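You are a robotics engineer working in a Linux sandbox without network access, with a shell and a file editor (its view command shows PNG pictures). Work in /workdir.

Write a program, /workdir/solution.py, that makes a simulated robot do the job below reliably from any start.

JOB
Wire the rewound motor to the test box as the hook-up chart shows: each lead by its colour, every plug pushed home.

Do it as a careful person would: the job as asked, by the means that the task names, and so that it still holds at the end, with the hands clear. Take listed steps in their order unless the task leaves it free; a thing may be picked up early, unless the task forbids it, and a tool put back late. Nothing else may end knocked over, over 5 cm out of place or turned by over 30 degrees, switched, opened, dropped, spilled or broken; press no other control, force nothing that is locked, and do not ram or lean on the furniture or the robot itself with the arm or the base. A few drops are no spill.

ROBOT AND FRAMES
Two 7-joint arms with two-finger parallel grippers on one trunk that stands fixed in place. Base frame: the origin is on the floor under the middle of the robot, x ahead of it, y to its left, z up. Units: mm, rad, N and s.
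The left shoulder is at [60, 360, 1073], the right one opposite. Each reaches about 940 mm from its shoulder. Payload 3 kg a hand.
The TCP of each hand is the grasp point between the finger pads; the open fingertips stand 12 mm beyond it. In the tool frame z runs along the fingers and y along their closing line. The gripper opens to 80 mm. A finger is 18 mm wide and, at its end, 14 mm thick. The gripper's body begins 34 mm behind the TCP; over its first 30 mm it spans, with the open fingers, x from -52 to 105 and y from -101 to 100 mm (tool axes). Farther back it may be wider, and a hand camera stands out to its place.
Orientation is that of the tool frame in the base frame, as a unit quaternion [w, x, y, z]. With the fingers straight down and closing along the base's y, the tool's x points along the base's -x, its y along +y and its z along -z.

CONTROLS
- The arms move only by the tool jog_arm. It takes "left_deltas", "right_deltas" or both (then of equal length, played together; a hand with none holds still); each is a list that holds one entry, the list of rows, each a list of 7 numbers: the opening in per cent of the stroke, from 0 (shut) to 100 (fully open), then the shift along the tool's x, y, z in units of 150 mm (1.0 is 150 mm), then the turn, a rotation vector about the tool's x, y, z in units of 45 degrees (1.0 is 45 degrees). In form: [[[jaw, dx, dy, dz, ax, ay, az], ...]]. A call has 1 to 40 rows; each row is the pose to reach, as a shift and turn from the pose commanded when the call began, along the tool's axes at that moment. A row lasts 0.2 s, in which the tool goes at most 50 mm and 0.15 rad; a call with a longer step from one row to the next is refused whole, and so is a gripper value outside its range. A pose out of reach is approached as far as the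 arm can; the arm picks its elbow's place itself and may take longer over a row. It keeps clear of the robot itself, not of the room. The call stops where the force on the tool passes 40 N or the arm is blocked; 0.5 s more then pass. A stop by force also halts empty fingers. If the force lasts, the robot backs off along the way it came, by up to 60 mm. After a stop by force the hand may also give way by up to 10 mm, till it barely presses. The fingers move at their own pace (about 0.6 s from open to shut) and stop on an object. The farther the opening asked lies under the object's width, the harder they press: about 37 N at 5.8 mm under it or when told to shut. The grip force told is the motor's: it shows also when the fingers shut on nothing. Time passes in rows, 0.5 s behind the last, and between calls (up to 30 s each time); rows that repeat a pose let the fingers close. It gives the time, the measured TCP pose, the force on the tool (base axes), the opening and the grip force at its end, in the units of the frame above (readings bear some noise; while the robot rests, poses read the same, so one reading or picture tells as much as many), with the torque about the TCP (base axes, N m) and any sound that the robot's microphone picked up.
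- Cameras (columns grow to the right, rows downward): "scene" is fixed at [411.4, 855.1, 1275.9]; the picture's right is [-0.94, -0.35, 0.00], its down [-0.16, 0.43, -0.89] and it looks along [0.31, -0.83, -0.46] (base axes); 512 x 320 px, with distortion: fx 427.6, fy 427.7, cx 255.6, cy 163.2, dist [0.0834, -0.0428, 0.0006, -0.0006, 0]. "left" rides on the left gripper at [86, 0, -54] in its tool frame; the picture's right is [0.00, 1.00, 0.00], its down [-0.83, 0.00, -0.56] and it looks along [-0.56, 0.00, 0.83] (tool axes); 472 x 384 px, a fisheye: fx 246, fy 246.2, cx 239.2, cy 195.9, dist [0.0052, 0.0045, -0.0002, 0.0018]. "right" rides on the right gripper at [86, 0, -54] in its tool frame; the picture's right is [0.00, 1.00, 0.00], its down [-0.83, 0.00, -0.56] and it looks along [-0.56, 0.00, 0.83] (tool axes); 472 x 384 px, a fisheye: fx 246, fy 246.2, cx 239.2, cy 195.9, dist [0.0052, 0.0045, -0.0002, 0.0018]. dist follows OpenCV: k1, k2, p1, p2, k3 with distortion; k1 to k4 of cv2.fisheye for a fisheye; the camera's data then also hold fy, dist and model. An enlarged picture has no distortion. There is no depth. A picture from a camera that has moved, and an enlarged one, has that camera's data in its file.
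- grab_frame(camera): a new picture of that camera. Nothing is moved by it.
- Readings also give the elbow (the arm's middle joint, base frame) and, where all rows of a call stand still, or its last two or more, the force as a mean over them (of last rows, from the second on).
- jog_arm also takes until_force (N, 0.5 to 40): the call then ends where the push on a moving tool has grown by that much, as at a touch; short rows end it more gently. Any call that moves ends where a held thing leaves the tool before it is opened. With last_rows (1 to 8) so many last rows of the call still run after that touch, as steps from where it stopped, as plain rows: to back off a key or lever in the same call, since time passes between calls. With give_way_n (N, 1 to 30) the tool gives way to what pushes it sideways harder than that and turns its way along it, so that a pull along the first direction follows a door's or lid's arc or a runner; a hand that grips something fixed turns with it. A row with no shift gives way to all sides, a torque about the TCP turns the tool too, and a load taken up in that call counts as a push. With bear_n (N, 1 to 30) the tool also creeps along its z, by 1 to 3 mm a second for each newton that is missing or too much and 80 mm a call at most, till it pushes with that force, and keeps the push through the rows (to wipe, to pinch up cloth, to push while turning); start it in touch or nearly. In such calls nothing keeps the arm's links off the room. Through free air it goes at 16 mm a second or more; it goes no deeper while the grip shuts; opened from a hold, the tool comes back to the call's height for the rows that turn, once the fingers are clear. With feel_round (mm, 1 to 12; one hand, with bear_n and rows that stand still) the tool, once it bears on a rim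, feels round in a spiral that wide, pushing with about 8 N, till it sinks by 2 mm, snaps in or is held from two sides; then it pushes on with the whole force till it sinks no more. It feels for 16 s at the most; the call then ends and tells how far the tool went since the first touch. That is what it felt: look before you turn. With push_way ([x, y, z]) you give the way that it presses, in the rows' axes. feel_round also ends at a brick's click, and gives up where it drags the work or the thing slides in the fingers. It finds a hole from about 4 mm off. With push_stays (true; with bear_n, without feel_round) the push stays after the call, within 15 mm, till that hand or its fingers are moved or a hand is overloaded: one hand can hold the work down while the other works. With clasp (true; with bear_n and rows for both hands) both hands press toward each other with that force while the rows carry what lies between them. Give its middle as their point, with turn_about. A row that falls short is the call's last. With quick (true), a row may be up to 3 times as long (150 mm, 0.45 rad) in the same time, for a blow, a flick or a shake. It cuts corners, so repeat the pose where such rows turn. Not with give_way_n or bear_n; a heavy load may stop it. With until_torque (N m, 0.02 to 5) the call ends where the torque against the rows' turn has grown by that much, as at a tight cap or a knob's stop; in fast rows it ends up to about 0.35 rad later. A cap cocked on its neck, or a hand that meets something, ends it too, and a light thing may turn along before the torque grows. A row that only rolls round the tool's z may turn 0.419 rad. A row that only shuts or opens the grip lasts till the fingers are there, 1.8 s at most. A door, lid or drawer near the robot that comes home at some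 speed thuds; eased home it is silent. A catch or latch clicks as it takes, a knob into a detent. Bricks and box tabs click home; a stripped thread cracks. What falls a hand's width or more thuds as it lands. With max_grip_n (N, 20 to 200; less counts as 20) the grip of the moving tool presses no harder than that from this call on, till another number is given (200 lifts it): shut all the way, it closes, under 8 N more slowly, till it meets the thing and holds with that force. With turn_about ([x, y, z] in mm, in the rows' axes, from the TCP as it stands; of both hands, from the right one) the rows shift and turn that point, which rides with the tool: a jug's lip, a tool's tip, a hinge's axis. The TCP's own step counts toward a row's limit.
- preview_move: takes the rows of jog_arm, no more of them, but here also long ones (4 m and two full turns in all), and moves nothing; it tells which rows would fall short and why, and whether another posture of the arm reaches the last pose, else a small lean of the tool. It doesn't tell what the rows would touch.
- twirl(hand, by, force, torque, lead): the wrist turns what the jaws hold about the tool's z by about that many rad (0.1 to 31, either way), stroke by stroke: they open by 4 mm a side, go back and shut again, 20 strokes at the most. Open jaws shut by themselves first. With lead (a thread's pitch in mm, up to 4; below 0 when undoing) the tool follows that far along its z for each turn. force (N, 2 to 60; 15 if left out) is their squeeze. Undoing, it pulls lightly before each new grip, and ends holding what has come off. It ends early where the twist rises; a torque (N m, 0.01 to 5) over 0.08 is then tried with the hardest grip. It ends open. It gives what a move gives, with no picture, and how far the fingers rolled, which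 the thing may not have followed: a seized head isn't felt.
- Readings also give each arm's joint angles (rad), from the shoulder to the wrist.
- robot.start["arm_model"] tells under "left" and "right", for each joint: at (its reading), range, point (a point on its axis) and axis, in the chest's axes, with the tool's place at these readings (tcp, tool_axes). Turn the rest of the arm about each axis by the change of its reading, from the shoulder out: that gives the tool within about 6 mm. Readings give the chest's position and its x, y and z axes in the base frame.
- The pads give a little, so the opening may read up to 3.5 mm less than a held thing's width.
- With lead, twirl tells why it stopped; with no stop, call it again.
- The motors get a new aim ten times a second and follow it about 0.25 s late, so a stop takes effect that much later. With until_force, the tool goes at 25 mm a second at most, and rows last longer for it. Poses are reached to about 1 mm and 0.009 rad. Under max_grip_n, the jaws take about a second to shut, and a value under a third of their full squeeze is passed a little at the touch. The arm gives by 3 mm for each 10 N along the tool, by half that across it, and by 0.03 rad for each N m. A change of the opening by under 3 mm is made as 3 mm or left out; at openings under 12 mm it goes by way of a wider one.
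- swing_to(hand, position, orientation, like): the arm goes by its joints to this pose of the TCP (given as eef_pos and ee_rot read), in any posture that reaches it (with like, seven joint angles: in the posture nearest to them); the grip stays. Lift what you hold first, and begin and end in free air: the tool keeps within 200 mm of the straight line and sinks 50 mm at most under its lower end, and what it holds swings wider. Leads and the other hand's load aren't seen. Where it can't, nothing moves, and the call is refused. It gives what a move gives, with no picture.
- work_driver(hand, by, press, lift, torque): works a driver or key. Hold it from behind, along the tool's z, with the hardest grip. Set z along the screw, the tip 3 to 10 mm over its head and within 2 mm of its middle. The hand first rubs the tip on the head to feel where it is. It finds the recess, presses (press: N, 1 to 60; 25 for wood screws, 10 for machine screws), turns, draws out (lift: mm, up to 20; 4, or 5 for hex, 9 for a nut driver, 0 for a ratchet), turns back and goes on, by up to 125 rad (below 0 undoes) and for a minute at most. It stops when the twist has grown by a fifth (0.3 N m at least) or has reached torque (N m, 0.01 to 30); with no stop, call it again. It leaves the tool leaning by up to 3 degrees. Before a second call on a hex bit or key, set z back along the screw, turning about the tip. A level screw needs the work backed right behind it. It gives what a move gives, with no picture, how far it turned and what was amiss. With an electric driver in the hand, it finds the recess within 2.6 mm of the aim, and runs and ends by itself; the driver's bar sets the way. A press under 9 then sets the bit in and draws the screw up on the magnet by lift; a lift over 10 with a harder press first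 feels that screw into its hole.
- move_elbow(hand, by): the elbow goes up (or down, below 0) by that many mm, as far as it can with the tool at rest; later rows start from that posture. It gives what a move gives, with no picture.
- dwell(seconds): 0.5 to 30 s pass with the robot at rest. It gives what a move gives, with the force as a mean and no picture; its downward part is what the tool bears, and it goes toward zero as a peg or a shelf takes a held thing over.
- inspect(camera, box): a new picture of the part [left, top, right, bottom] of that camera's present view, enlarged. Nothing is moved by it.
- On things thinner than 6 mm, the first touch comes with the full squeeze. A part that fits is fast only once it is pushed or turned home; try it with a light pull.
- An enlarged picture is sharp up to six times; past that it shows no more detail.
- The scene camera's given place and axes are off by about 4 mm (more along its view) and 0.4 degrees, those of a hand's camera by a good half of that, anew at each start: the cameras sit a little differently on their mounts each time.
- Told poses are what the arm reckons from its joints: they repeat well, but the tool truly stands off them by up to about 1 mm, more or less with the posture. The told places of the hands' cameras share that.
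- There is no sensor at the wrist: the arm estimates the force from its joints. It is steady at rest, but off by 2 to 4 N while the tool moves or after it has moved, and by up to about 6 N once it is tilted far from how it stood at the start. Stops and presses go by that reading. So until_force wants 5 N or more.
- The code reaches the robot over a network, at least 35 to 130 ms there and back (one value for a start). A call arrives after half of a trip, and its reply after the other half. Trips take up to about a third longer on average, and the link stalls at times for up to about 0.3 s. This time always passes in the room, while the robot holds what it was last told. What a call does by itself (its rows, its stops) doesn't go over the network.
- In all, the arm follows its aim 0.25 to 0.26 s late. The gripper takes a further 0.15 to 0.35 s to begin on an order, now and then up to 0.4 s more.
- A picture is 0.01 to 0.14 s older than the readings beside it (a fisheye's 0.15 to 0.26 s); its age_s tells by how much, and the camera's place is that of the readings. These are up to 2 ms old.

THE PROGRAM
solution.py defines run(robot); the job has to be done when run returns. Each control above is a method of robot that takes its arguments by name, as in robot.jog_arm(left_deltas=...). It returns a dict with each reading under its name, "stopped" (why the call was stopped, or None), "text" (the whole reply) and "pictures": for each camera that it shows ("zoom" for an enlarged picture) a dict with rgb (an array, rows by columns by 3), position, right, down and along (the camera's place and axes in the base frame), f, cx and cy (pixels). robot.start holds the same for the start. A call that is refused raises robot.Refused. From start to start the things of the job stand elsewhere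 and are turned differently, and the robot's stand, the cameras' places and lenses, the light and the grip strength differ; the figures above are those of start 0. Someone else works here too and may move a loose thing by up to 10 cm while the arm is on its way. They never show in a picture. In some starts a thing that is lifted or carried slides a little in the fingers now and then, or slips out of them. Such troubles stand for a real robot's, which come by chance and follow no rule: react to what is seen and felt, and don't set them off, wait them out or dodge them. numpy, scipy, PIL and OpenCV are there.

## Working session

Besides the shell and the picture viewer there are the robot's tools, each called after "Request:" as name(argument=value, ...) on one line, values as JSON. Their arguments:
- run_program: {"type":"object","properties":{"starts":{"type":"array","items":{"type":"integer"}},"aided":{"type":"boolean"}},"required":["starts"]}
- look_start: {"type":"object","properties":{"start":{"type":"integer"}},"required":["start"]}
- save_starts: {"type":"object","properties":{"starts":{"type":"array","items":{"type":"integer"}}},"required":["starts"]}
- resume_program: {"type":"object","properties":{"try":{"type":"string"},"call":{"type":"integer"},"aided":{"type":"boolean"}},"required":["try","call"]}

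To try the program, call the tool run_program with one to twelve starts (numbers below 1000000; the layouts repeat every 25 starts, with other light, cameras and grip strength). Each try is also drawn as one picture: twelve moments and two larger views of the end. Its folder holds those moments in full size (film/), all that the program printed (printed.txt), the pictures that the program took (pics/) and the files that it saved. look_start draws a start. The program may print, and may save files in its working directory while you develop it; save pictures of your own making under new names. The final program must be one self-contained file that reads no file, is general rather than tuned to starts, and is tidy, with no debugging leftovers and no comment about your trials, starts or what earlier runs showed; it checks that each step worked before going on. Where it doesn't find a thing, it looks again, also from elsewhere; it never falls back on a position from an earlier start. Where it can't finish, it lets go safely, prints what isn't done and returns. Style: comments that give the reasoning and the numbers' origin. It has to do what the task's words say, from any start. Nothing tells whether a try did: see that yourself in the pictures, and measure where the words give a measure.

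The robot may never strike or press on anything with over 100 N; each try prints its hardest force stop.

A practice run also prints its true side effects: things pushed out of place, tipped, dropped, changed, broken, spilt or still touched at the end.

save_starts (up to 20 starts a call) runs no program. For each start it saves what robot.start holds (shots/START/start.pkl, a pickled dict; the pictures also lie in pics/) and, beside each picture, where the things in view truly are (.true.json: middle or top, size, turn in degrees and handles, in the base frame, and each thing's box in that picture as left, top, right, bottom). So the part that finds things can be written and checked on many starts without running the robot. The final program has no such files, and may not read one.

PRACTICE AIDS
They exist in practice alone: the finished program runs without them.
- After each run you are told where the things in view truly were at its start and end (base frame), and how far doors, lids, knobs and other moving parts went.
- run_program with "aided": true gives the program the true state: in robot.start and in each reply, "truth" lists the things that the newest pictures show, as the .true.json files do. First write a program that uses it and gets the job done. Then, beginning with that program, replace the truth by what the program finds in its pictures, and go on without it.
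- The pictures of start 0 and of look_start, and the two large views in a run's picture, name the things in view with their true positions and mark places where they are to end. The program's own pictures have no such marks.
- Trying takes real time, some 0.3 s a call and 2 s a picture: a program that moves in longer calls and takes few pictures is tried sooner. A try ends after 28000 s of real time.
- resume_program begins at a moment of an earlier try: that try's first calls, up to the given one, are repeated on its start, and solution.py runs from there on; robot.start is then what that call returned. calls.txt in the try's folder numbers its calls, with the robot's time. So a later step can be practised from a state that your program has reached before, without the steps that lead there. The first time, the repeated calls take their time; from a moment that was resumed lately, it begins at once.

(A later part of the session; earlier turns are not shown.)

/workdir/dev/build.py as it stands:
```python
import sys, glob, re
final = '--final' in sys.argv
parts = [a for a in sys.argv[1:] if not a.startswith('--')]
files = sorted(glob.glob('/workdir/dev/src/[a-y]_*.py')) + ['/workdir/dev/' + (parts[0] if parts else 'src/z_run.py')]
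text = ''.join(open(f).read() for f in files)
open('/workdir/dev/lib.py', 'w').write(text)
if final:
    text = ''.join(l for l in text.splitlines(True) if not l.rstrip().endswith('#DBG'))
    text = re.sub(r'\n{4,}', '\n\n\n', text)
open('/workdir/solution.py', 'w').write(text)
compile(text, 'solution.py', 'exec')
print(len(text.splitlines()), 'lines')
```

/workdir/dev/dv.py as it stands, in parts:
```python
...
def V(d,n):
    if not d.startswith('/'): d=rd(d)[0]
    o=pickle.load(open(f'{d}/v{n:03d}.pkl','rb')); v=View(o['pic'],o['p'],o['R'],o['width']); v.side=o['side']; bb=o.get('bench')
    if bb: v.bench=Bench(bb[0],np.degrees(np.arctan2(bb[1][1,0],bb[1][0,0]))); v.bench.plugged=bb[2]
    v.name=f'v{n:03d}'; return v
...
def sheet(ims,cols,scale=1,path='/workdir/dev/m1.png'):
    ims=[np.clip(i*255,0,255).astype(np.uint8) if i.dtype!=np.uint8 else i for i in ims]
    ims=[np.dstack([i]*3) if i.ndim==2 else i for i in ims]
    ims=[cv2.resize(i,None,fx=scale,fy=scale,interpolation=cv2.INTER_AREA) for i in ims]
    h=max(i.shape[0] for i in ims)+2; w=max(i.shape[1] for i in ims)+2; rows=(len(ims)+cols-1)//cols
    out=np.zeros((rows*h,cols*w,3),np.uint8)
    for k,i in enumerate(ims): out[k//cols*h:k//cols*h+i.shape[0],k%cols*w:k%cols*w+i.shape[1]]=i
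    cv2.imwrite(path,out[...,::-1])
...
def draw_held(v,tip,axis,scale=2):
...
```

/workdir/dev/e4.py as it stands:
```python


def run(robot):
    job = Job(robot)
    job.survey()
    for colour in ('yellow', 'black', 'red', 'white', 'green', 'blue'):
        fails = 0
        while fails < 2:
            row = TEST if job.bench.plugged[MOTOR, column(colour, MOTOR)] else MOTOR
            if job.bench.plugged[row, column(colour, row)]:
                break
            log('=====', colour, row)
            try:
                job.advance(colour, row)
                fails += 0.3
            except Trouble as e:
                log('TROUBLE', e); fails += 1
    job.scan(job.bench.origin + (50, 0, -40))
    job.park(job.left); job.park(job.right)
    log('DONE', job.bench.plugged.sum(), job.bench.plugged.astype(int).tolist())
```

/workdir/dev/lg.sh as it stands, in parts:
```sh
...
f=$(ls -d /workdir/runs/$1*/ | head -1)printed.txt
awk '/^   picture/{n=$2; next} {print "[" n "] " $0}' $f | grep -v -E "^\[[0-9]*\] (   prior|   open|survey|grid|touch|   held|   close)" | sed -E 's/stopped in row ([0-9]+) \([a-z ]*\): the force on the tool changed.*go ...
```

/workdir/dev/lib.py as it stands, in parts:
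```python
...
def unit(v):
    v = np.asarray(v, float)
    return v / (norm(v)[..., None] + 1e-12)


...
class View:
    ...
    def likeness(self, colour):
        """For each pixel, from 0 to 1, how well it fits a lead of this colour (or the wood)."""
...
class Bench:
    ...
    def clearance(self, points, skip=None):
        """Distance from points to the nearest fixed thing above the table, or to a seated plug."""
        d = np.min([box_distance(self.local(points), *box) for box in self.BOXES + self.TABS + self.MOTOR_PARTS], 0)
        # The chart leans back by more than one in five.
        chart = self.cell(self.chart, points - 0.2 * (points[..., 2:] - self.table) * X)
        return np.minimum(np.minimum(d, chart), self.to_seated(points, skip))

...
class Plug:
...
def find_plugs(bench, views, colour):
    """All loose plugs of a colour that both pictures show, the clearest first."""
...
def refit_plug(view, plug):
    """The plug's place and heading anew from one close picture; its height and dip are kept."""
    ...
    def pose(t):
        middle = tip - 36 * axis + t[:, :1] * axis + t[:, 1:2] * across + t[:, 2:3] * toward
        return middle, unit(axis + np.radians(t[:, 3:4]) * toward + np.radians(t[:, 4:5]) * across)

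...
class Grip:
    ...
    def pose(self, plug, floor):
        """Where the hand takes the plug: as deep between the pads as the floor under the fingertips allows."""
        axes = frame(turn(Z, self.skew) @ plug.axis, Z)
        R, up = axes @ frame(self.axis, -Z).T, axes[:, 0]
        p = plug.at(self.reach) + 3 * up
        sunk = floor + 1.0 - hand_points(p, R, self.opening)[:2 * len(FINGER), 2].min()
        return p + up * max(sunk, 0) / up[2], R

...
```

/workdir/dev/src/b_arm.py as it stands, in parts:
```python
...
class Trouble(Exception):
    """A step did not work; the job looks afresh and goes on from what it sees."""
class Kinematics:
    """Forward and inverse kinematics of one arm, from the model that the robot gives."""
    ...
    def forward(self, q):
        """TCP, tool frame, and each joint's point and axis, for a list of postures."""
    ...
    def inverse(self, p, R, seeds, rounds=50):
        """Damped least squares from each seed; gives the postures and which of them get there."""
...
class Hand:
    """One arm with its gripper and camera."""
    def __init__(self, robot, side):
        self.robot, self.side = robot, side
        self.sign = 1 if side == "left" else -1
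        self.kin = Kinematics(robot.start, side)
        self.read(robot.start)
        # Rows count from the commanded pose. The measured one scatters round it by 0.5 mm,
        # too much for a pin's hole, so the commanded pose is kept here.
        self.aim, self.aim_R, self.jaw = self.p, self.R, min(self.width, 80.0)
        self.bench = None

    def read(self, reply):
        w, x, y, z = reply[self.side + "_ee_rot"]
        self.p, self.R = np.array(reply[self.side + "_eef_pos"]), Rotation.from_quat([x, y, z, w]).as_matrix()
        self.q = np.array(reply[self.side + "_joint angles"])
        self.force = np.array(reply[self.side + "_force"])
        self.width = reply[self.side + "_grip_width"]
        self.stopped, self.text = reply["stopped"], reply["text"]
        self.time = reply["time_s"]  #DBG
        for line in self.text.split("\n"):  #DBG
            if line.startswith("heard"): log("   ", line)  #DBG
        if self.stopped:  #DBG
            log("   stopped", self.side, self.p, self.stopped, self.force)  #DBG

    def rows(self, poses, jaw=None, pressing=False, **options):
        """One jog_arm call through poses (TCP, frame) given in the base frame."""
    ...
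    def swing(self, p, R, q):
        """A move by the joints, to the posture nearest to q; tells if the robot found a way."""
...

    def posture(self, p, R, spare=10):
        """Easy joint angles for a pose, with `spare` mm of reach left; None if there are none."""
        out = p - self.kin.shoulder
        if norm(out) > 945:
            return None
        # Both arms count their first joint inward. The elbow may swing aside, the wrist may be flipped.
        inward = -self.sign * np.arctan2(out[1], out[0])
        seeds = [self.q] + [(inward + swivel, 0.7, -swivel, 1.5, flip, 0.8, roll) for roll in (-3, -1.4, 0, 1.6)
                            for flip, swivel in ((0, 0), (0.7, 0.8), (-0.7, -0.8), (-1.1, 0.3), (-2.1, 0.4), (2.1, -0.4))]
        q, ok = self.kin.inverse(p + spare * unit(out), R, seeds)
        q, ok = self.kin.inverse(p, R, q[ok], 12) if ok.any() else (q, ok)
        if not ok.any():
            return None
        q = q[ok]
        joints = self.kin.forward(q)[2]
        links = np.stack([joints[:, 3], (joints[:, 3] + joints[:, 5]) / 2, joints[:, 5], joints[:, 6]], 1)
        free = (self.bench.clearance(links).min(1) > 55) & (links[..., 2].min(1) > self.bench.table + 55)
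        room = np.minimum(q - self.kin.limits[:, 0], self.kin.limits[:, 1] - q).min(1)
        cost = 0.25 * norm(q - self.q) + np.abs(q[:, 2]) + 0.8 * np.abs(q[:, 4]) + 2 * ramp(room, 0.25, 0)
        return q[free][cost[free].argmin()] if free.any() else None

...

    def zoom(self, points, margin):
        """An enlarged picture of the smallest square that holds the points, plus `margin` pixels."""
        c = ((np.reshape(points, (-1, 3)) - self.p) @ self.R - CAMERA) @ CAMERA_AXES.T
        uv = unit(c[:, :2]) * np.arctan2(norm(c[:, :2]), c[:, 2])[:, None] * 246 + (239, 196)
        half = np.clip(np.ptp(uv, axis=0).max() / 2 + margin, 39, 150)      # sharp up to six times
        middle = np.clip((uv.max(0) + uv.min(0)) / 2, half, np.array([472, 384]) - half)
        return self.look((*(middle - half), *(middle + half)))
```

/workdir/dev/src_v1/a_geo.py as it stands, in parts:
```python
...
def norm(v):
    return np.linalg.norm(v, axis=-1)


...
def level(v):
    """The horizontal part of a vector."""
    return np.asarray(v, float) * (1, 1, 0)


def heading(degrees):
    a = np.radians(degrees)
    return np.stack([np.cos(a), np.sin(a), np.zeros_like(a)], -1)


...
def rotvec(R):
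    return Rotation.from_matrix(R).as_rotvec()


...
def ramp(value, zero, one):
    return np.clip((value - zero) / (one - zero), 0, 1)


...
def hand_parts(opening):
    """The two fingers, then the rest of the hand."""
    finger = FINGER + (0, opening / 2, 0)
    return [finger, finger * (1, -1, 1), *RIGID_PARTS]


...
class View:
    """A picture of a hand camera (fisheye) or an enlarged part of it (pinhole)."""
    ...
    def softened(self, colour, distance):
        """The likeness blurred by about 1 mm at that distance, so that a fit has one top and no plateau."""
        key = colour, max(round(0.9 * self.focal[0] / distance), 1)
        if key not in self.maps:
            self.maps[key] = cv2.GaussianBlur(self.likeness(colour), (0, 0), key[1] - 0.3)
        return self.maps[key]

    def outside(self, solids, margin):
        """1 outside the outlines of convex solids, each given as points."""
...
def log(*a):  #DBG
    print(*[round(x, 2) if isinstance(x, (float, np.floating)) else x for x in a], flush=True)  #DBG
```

```bash
cd /workdir/dev; python3 build.py e4.py >/dev/null; cat > t11.py <<'E'
from dv import *
ims=[]
for run,ns,tip in (('026_start3',(56,57,58),[21.98,0.88,33.92]),('026_start0',(58,59,60),[23.,-2.46,35.56]),('026_start3',(83,84,85),[22.48,.93,36.73])):
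    for n in ns[:2]: ims.append(cv2.resize(V(run,n).rgb,(330,330)))
    v=V(run,ns[2]); ims.append(cv2.resize(draw_held(v,np.array(tip),unit([.69,0,.72]),2),(330,330),interpolation=cv2.INTER_AREA))
sheet(ims,3)
E
python3 t11.py
```

```text
(no output)
```

View /workdir/dev/m1.png

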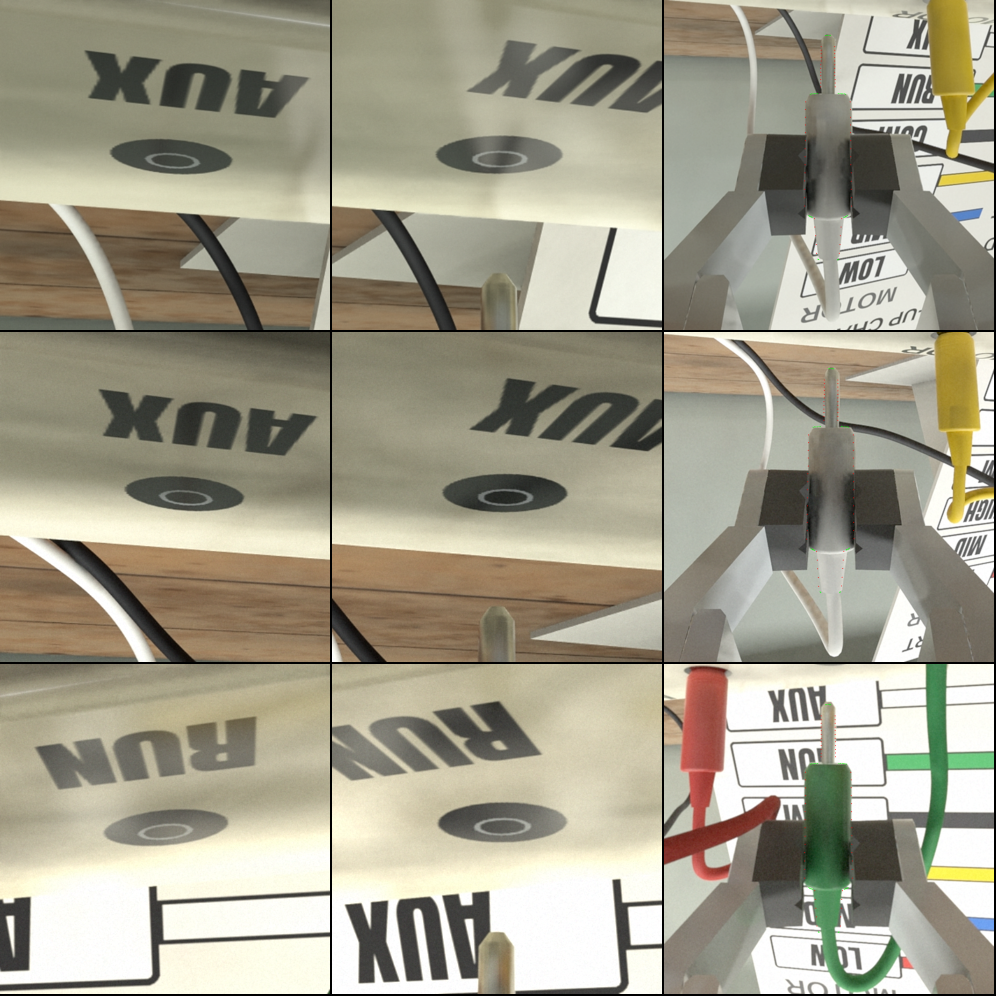

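```bash
cd /workdir/dev; grep -A26 "pick left <red \[719" ../runs/026_start3/printed.txt | cut -c1-330 | sed -E 's/the force on the tool changed.*got/touch/'; cat e6.py; cat > t12.py <<'E'
from dv import *
sheet([V('026_start3',n).rgb for n in (42,44,45,46)],4,0.6)
E
python3 t12.py
```

```text
   pick left <red [719.1 204.5 725.4] yaw 120 dip -0 s 0.91> <grip -90 skew 0 open 26>
   picture 44 left t 291.0
   close <red [717.5 208.9 725.4] yaw 120 dip -0 s 0.97>
   picture 45 left t 292.2
   close <red [716.  210.1 725.4] yaw 120 dip -0 s 0.92>
   stopped left [719.2 205.1 744.6] stopped in row 3 (left hand): touch [ 0.4  0.1 -0.2]
   gripped 10.3 z 11.8 [ 0.93  1.17 -0.86  1.56  1.05  0.93  1.8 ]
   prior [-36.89   0.    19.31] [-1. -0.  0.]
   picture 46 left t 305.2
   held [-3.84 -0.25  4.36  0.39 -0.99 -0.  ] fit 4.47 base 2.43 tip [-33.04   0.92  14.71]
   picture 47 left t 307.5
   picture 48 left t 307.5
   held [-0.64 -0.05 -4.23 -0.06 -0.62  0.01] fit 4.49 base 2.51 tip [-32.42   1.24  18.99]
   stopped left [624.8  95.1 789.2] stopped in row 15 (left hand): touch [ 2.3 -1.  -3.3]
   hole [0.96 0.81 5.16] single [-2.78  0.79 -2.47] clear 0.79 tilt [-0.    0.01 -1.  ]
    miss [-0.16  0.67 -0.03]
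    miss [-1.26  0.35 -0.13]
    miss [ 0.69  0.25 -0.3 ]
   poke 9 -1.72 -1.0 [-1.32 -1.32 -2.35] [ 2.  -0.9 11.3]
   press 14 0 [-0.62  0.38 -3.45] [ 4.5 -0.1 12.9] 10.8
   press 18 0 [ -2.04  -1.97 -11.42] [-1.9  1.4  0.4] 10.8
   press 20 1 [ -0.08  -1.92 -17.88] [-1.2  0.6 15. ] 10.8
   press 22 2 [ -0.3   -2.04 -18.53] [-2.4 -0.5 24.7] 10.8
   press 24 3 [ -0.19  -2.03 -18.28] [-1.  -0.4 22.9] 10.8
   press 26 4 [ -0.41  -1.69 -18.78] [-0.1 -1.5 28.3] 10.8
   press 26 5 [ -0.4   -1.66 -18.53] [ 0.1 -1.8 25.1] 10.8
   DATA left 0 stereo [ -4.14  -1.68 -26.16] single [ -0.4   -1.66 -18.53]


def aim_camera(hand, bench, eye, target):
    d = unit(target - eye)
    for up in (Z, -Z, X, -X, Y, -Y):
        up = unit(up - d * (up @ d))
        R = frame(0.83 * d + 0.56 * up, -0.56 * d + 0.83 * up)
        p = eye - R @ CAMERA
        if hand.posture(p, R, bench) is not None:
            hand.travel(bench, p, R, 200); hand.line(jaw=80, hold=1)
            return
    log('no pose')


def run(robot):
    job = Job(robot)
    b = job.bench = job.left.bench = job.right.bench = Bench(np.array([644.82,-53.32,759.8]), 0.0)
    hand = job.right; hand.jaw = 0
    tip, axis = np.array([20.67, 0, 36.46]), unit([0.69, 0, 0.72])
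    aim_camera(job.left, b, np.array([400, -150, 950.]), np.array([760, -280, 840.]))
    see = lambda: job.left.look((120, 20, 360, 260))
    see()
    hand.line(hand.aim + 120 * Z, hold=3); see()
    hand.line(hand.aim + 250 * Z, hold=3); see(); hand.line(hold=5); see()
    R = upright(axis, heading(180.))
    socket = b.socket(MOTOR, 4)
    way = heading(-100.)
    hand.travel(b, socket + 300 * way + 280 * Z - R @ tip, R, 150); hand.line(hold=3); see()
    for r, h in ((300, 170), (240, 100), (160, 50), (80, 30), (0, 14)):
        hand.line(socket + r * way + h * Z - R @ tip, R, hold=1); see()
    hand.line(hand.aim - 13 * Z); see()
```

View /workdir/dev/m1.png

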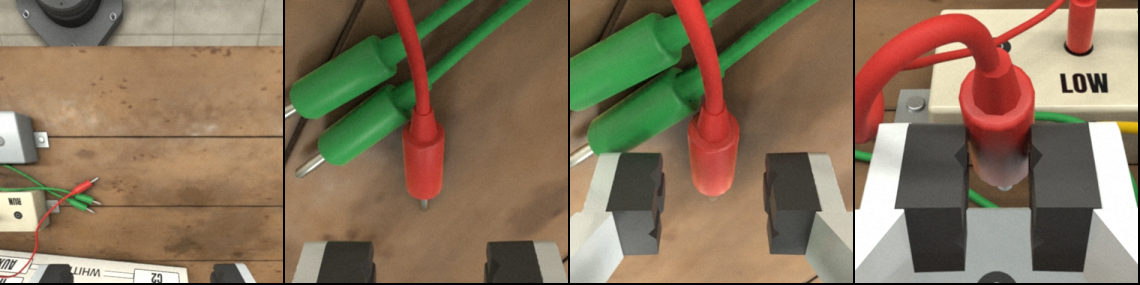

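```bash
cd /workdir/dev; ls ../runs/026_start0/film; tail -22 ../runs/026_start0/calls.txt | cut -c1-150; python3 - <<'E'
from dv import *
fs=sorted(glob.glob('/workdir/runs/026_start0/film/*'))[-4:]
sheet([cv2.imread(f)[40:400,100:560,::-1] for f in fs],2,1)
E
```

```text
00_0s.png
01_25s.png
02_59s.png
03_84s.png
04_107s.png
05_137s.png
06_199s.png
07_247s.png
08_311s.png
09_385s.png
10_531s.png
11_609s.png
385 575.1 s jog_arm
386 575.2 s inspect
387 576.7 s jog_arm
388 576.8 s inspect
389 579.2 s swing_to
390 581.0 s swing_to
391 582.5 s jog_arm
392 582.6 s inspect
393 583.9 s jog_arm
394 583.9 s inspect
395 584.9 s jog_arm
396 586.3 s jog_arm
397 587.9 s jog_arm
398 589.2 s jog_arm
399 591.3 s swing_to
400 597.6 s jog_arm
401 599.7 s jog_arm
402 601.8 s jog_arm
403 603.8 s jog_arm
404 605.0 s jog_arm
405 607.1 s swing_to
406 609.4 s swing_to
```

View /workdir/dev/m1.png

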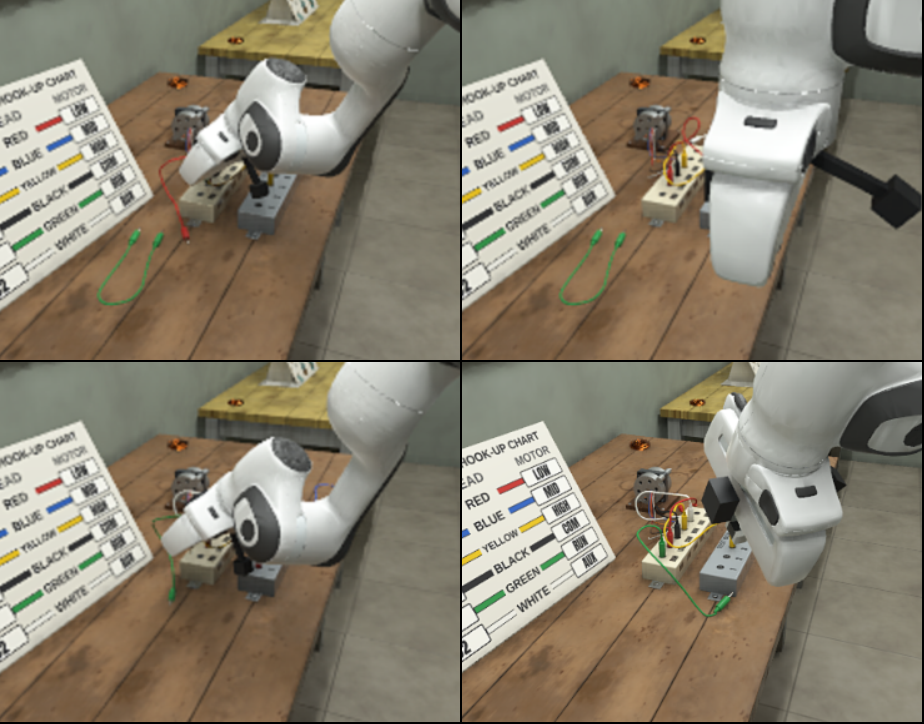

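```bash
cd /workdir/dev; grep -E "close <black" ../runs/026_start*/printed.txt | cut -c1-150; cat > t12.py <<'E'
from dv import *
ims=[]
for n in (31,32,33,24,25):
    v=V('026_start0',n); ims.append(v.rgb)
for n in (31,32,33,24,25):
    v=V('026_start0',n); ims.append(v.likeness('black'))
sheet(ims,5,0.5)
E
python3 t12.py
```

```text
../runs/026_start0/printed.txt:   close <black [ 664.1 -313.2  725.8] yaw 85 dip -0 s 0.86>
../runs/026_start0/printed.txt:   close <black [ 663.9 -312.9  725.8] yaw 86 dip -0 s 0.82>
../runs/026_start0/printed.txt:   close <black [ 731.6 -240.5  725.8] yaw -131 dip -0 s 0.74>
../runs/026_start0/printed.txt:   close <black [ 731.3 -240.9  725.8] yaw -132 dip -0 s 0.53>
../runs/026_start0/printed.txt:   close <black [ 731.8 -240.1  725.8] yaw -131 dip -0 s 0.73>
../runs/026_start0/printed.txt:   close <black [ 731.3 -241.2  725.8] yaw -132 dip -0 s 0.56>
../runs/026_start3/printed.txt:   close <black [ 682.1 -205.4  725.4] yaw 98 dip -0 s 0.83>
../runs/026_start3/printed.txt:   close <black [ 680.6 -207.   725.4] yaw 98 dip -0 s 0.80>
```

View /workdir/dev/m1.png

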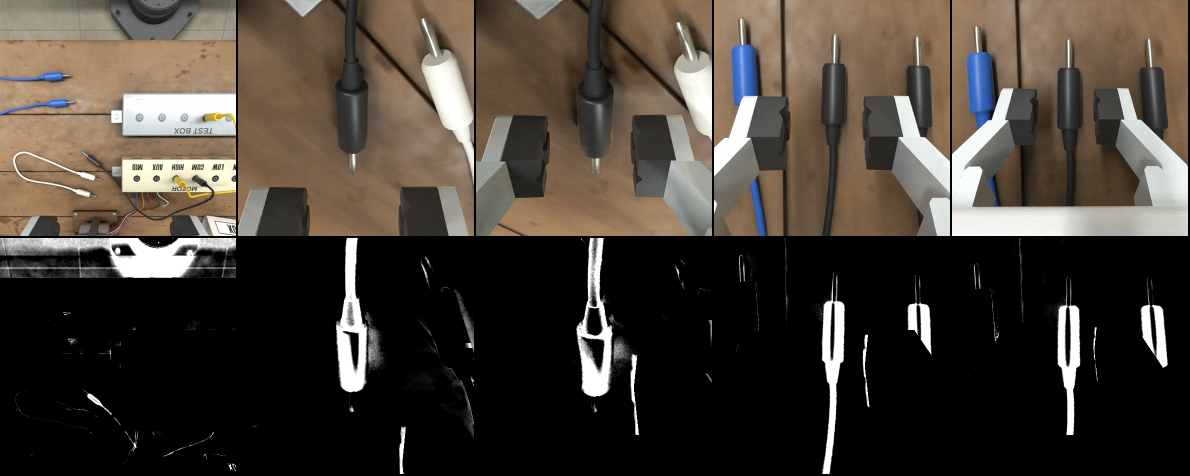

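```bash
cd /workdir/dev; cp -r src src_v2; python3 - <<'E'
import re
def sub(f, a, b, n=1):
    t=open(f).read()
    assert t.count(a)>=1, (f,a)
    open(f,'w').write(t.replace(a,b) if n==0 else t.replace(a,b,n))

# --- pictures
sub('src/a_geo.py','''        if key not in self.maps:
            self.maps[key] = cv2.GaussianBlur(self.likeness(colour), (0, 0), key[1] - 0.3)
''','''        if key not in self.maps:
            # Close up, the gloss on a plug is a stripe of another colour, up to 4 mm wide; it is filled in.
            whole = cv2.morphologyEx(self.likeness(colour), cv2.MORPH_CLOSE, np.ones((5 * key[1] - 4,) * 2))
            self.maps[key] = cv2.GaussianBlur(whole, (0, 0), key[1] - 0.3)
''')

# --- arm
sub('src/b_arm.py','''        self.kin = Kinematics(robot.start, side)
        self.read(robot.start)''','''        self.kin = Kinematics(robot.start, side)
        self.heard = ""
        self.read(robot.start)''')
sub('src/b_arm.py','''        self.stopped, self.text = reply["stopped"], reply["text"]
        self.time = reply["time_s"]  #DBG
        for line in self.text.split("\\n"):  #DBG
            if line.startswith("heard"): log("   ", line)  #DBG
        if self.stopped:  #DBG
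            log("   stopped", self.side, self.p, self.stopped, self.force)  #DBG
''','''        self.stopped = reply["stopped"]
        self.listen(reply)
        self.time = reply["time_s"]  #DBG
        if self.stopped:  #DBG
            log("   stopped", self.side, self.p, self.stopped, self.force)  #DBG

    def listen(self, reply):
        """A plug snaps as it goes home and pops as it comes out."""
        self.heard += "".join(line for line in reply["text"].splitlines() if line.startswith("heard"))
        for line in reply["text"].split("\\n"):  #DBG
            if line.startswith("heard"): log("   ", line)  #DBG
''')
t=open('src/b_arm.py').read()
i=t.index('    def posture('); j=t.index('    def zoom(')
t=t[:i]+'''    def posture(self, p, R, spare=10, roll=np.inf):
        """Easy joint angles for a pose, with `spare` mm of reach left and the last joint under `roll`; or None."""
        out = p - self.kin.shoulder
        if norm(out) > 945:
            return None
        # Both arms count their first joint inward. The elbow may swing aside, the wrist may be flipped.
        inward = -self.sign * np.arctan2(out[1], out[0])
        seeds = [self.q] + [(inward + swivel, 0.7, -swivel, 1.5, flip, 0.8, last) for last in (-3, -1.4, 0, 1.6)
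                            for flip, swivel in ((0, 0), (0.7, 0.8), (-0.7, -0.8), (-1.1, 0.3), (-2.1, 0.4), (2.1, -0.4))]
        q, ok = self.kin.inverse(p + spare * unit(out), R, seeds)
        q, ok = self.kin.inverse(p, R, q[ok], 12) if ok.any() else (q, ok)
        if not ok.any():
            return None
        q = q[ok]
        joints = self.kin.forward(q)[2]
        links = np.stack([joints[:, 3], (joints[:, 3] + joints[:, 5]) / 2, joints[:, 5], joints[:, 6]], 1)
        free = (self.bench.clearance(links).min(1) > 55) & (links[..., 2].min(1) > self.bench.table + 55) & (q[:, 6] < roll)
        cost = 0.25 * norm(q - self.q) + self.strain(q)
        return q[free][cost[free].argmin()] if free.any() else None

    def strain(self, q):
        """How awkward postures are: the elbow swung aside, the wrist twisted, a joint near its stop."""
        room = np.minimum(q - self.kin.limits[:, 0], self.kin.limits[:, 1] - q).min(-1)
        return np.abs(q[..., 2]) + 0.8 * np.abs(q[..., 4]) + 2 * ramp(room, 0.25, 0)

    def rise(self, height):
        """Lifts the TCP to a height. A cable may have fallen over the hand, so the first part is gentle."""
        for escape in (-X, self.sign * Y, -X):
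            gentle = min(height, self.bench.table + 170) - self.aim[2]      # the cables' loops stand no higher
            if gentle < 3 or self.line(self.aim + gentle * Z, step=5, until_force=14):
                if height < self.aim[2] + 3 or self.line(level(self.aim) + height * Z):
                    return
            if "left the tool" in self.stopped:
                raise Trouble("the plug has slipped out of the fingers")
            self.line(self.aim + 40 * escape - 8 * Z, step=5, until_force=14)
        raise Trouble(f"the {self.side} hand is caught")

    def travel(self, p, R, over, roll=np.inf):
        """Goes up till the hand is `over` mm above the table, across, and down to the pose."""
        def lifted(point, R):
            drop = (np.vstack(hand_parts(self.jaw)) @ R[2]).min()
            return level(point) + Z * max(point[2], self.bench.table + over - drop)

        self.rise(lifted(self.aim, self.aim_R)[2])
        for end in np.linspace(lifted(p, R), p, 4):
            goal = self.posture(end, R, 0, roll)
            if goal is not None:
                break
        else:
            raise Trouble("no posture reaches the place")
        # Left to itself the arm runs into its joints' stops in a large turn, and one long swing
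        # strays too far. So the joints' way is cut into pieces, each put back on the straight line;
        # nearer to the robot where the fingers point at it, or the wrist would meet the chart.
        start, first = self.p, self.q
        n = int(np.ceil(np.abs(goal - first).max() / 0.9))
        for s in np.arange(1, n) / n:
            q = first[None] + s * (goal - first)
            between = self.kin.forward(q)[1][0]
            at = lifted(start + s * (end - start), between) + 200 * min(between[0, 2], 0) * X
            q = self.kin.inverse(at, between, q)[0]
            at, between = self.kin.forward(q)[:2]
            self.swing(at[0], between[0], q[0])
        if not self.swing(end, R, goal) and np.abs(goal - self.q).max() < 1.2:
            self.line(end, R)
        there = norm(self.p - end) < 8 and norm(rotvec(self.R.T @ R)) < 0.15
        if there and norm(end - p) > 1:
            self.line(p, R)
        if not there or self.stopped or norm(self.p - p) > 8:
            raise Trouble(f"the {self.side} hand did not get there")

    def look(self, box=None):
        """A picture from the hand's camera, or an enlarged one of the part `box` of it."""
        if box is None:
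            reply = self.robot.grab_frame(camera=self.side)
        else:
            reply = self.robot.inspect(camera=self.side, box=[int(v) for v in box])
        self.listen(reply)
        view = View(reply["pictures"][self.side if box is None else "zoom"], self.p, self.R, self.width)
        view.bench = self.bench
        Hand.count = getattr(Hand, "count", 0) + 1  #DBG
        log("   picture", Hand.count, self.side, "t", self.time)  #DBG
        pickle.dump(dict(pic=view.pic, p=self.p, R=self.R, width=self.width, side=self.side, bench=self.bench and (self.bench.origin, self.bench.R, self.bench.plugged)), open(f"v{Hand.count:03d}.pkl", "wb"))  #DBG
        return view

'''+t[j:]
open('src/b_arm.py','w').write(t)
E
python3 build.py e4.py; cat > t13.py <<'E'
from dv import *
for n,m,yaw in ((32,[731.3,-244.7,725.8],-131.),(33,[731.6,-240.5,725.8],-131.),(24,[662.9,-317,725.8],87.),(25,[664,-313,725.8],87.)):
    v=V('026_start0',n); print(refit_plug(v,Plug('black',np.array(m),heading(yaw),1)))
for run,a in (('026_start0',3),('026_start0',5),('026_start3',3),('026_start3',5)):
    vs=[V(run,a),V(run,a+1)]
    for c in (('red','yellow','green') if a==3 else ('blue','black','white')): print(c,vs[0].focal,find_plugs(vs[0].bench,vs,c))
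E
python3 t13.py; grep survey ../runs/026_start0/printed.txt | grep -v "\[\]" | cut -c1-220
```

```text
1224 lines
<black [ 732.1 -240.6  725.8] yaw -131 dip -0 s 0.81>
<black [ 731.2 -241.2  725.8] yaw -131 dip -0 s 0.61>
<black [ 663.4 -312.7  725.8] yaw 87 dip -0 s 0.97>
<black [ 663.3 -312.7  725.8] yaw 87 dip -0 s 0.93>
red [292.5 292.5] [<red [561.6 157.6 725.8] yaw -109 dip -0 s 0.98>, <red [602.9 143.8 725.8] yaw -108 dip -0 s 0.98>]
yellow [292.5 292.5] [<yellow [654.2 229.  725.8] yaw -98 dip -0 s 0.96>, <yellow [697.3 222.5 725.8] yaw -97 dip -0 s 0.94>, <yellow [718.3 339.9 725.8] yaw 81 dip -0 s 0.57>]
green [292.5 292.5] [<green [793.3 168.5 725.8] yaw -80 dip -0 s 0.91>, <green [836.1 176.5 725.8] yaw -79 dip -0 s 0.90>]
blue [292.5 292.5] [<blue [ 572.6 -309.3  725.8] yaw 96 dip -0 s 0.98>, <blue [ 616.7 -305.9  725.8] yaw 94 dip -0 s 0.97>]
black [292.5 292.5] [<black [ 662.8 -317.2  725.8] yaw 87 dip -0 s 0.89>, <black [ 707.  -319.5  725.8] yaw 85 dip -0 s 0.80>, <black [ 483.9 -374.9  725.8] yaw 83 dip -0 s 0.56>]
white [292.5 292.5] [<white [ 766.3 -257.4  725.8] yaw 73 dip -0 s 0.95>, <white [ 808.4 -271.4  725.8] yaw 71 dip -0 s 0.94>]
red [292.5 292.5] [<red [573.6 251.6 725.4] yaw -113 dip -0 s 0.98>, <red [614.8 235.2 725.4] yaw -112 dip -0 s 0.97>]
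yellow [292.5 292.5] [<yellow [681.7 242.5 725.4] yaw -103 dip -0 s 0.93>, <yellow [725.1 236.1 725.4] yaw -105 dip -0 s 0.87>, <yellow [759.7 347.8 725.4] yaw 74 dip -0 s 0.67>]
green [292.5 292.5] [<green [769.  251.6 725.4] yaw -92 dip -0 s 0.94>, <green [809.  242.1 725.4] yaw -94 dip -0 s 0.93>]
blue [292.5 292.5] [<blue [ 589.  -214.8  725.4] yaw 93 dip -0 s 0.98>, <blue [ 633.3 -213.2  725.4] yaw 92 dip -0 s 0.98>]
black [292.5 292.5] [<black [ 677.6 -205.7  725.4] yaw 99 dip -0 s 0.87>, <black [ 721.4 -199.1  725.4] yaw 97 dip -0 s 0.86>]
white [292.5 292.5] [<white [ 788.  -249.9  725.4] yaw 102 dip -0 s 0.94>, <white [ 831.2 -240.4  725.4] yaw 102 dip -0 s 0.92>]
survey red [<red [561.6 157.6 725.8] yaw -109 dip -0 s 0.98>, <red [602.9 143.8 725.8] yaw -108 dip -0 s 0.98>]
survey green [<green [793.3 168.5 725.8] yaw -80 dip -0 s 0.91>, <green [836.1 176.5 725.8] yaw -79 dip -0 s 0.90>]
survey yellow [<yellow [654.2 229.  725.8] yaw -98 dip -0 s 0.96>, <yellow [697.3 222.5 725.8] yaw -97 dip -0 s 0.94>]
survey blue [<blue [ 572.6 -309.3  725.8] yaw 96 dip -0 s 0.98>, <blue [ 616.7 -305.9  725.8] yaw 94 dip -0 s 0.97>]
survey white [<white [ 766.3 -257.4  725.8] yaw 73 dip -0 s 0.95>, <white [ 808.4 -271.4  725.8] yaw 71 dip -0 s 0.94>]
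survey black [<black [ 662.8 -317.2  725.8] yaw 87 dip -0 s 0.89>, <black [ 707.  -319.5  725.8] yaw 85 dip -0 s 0.80>]
```

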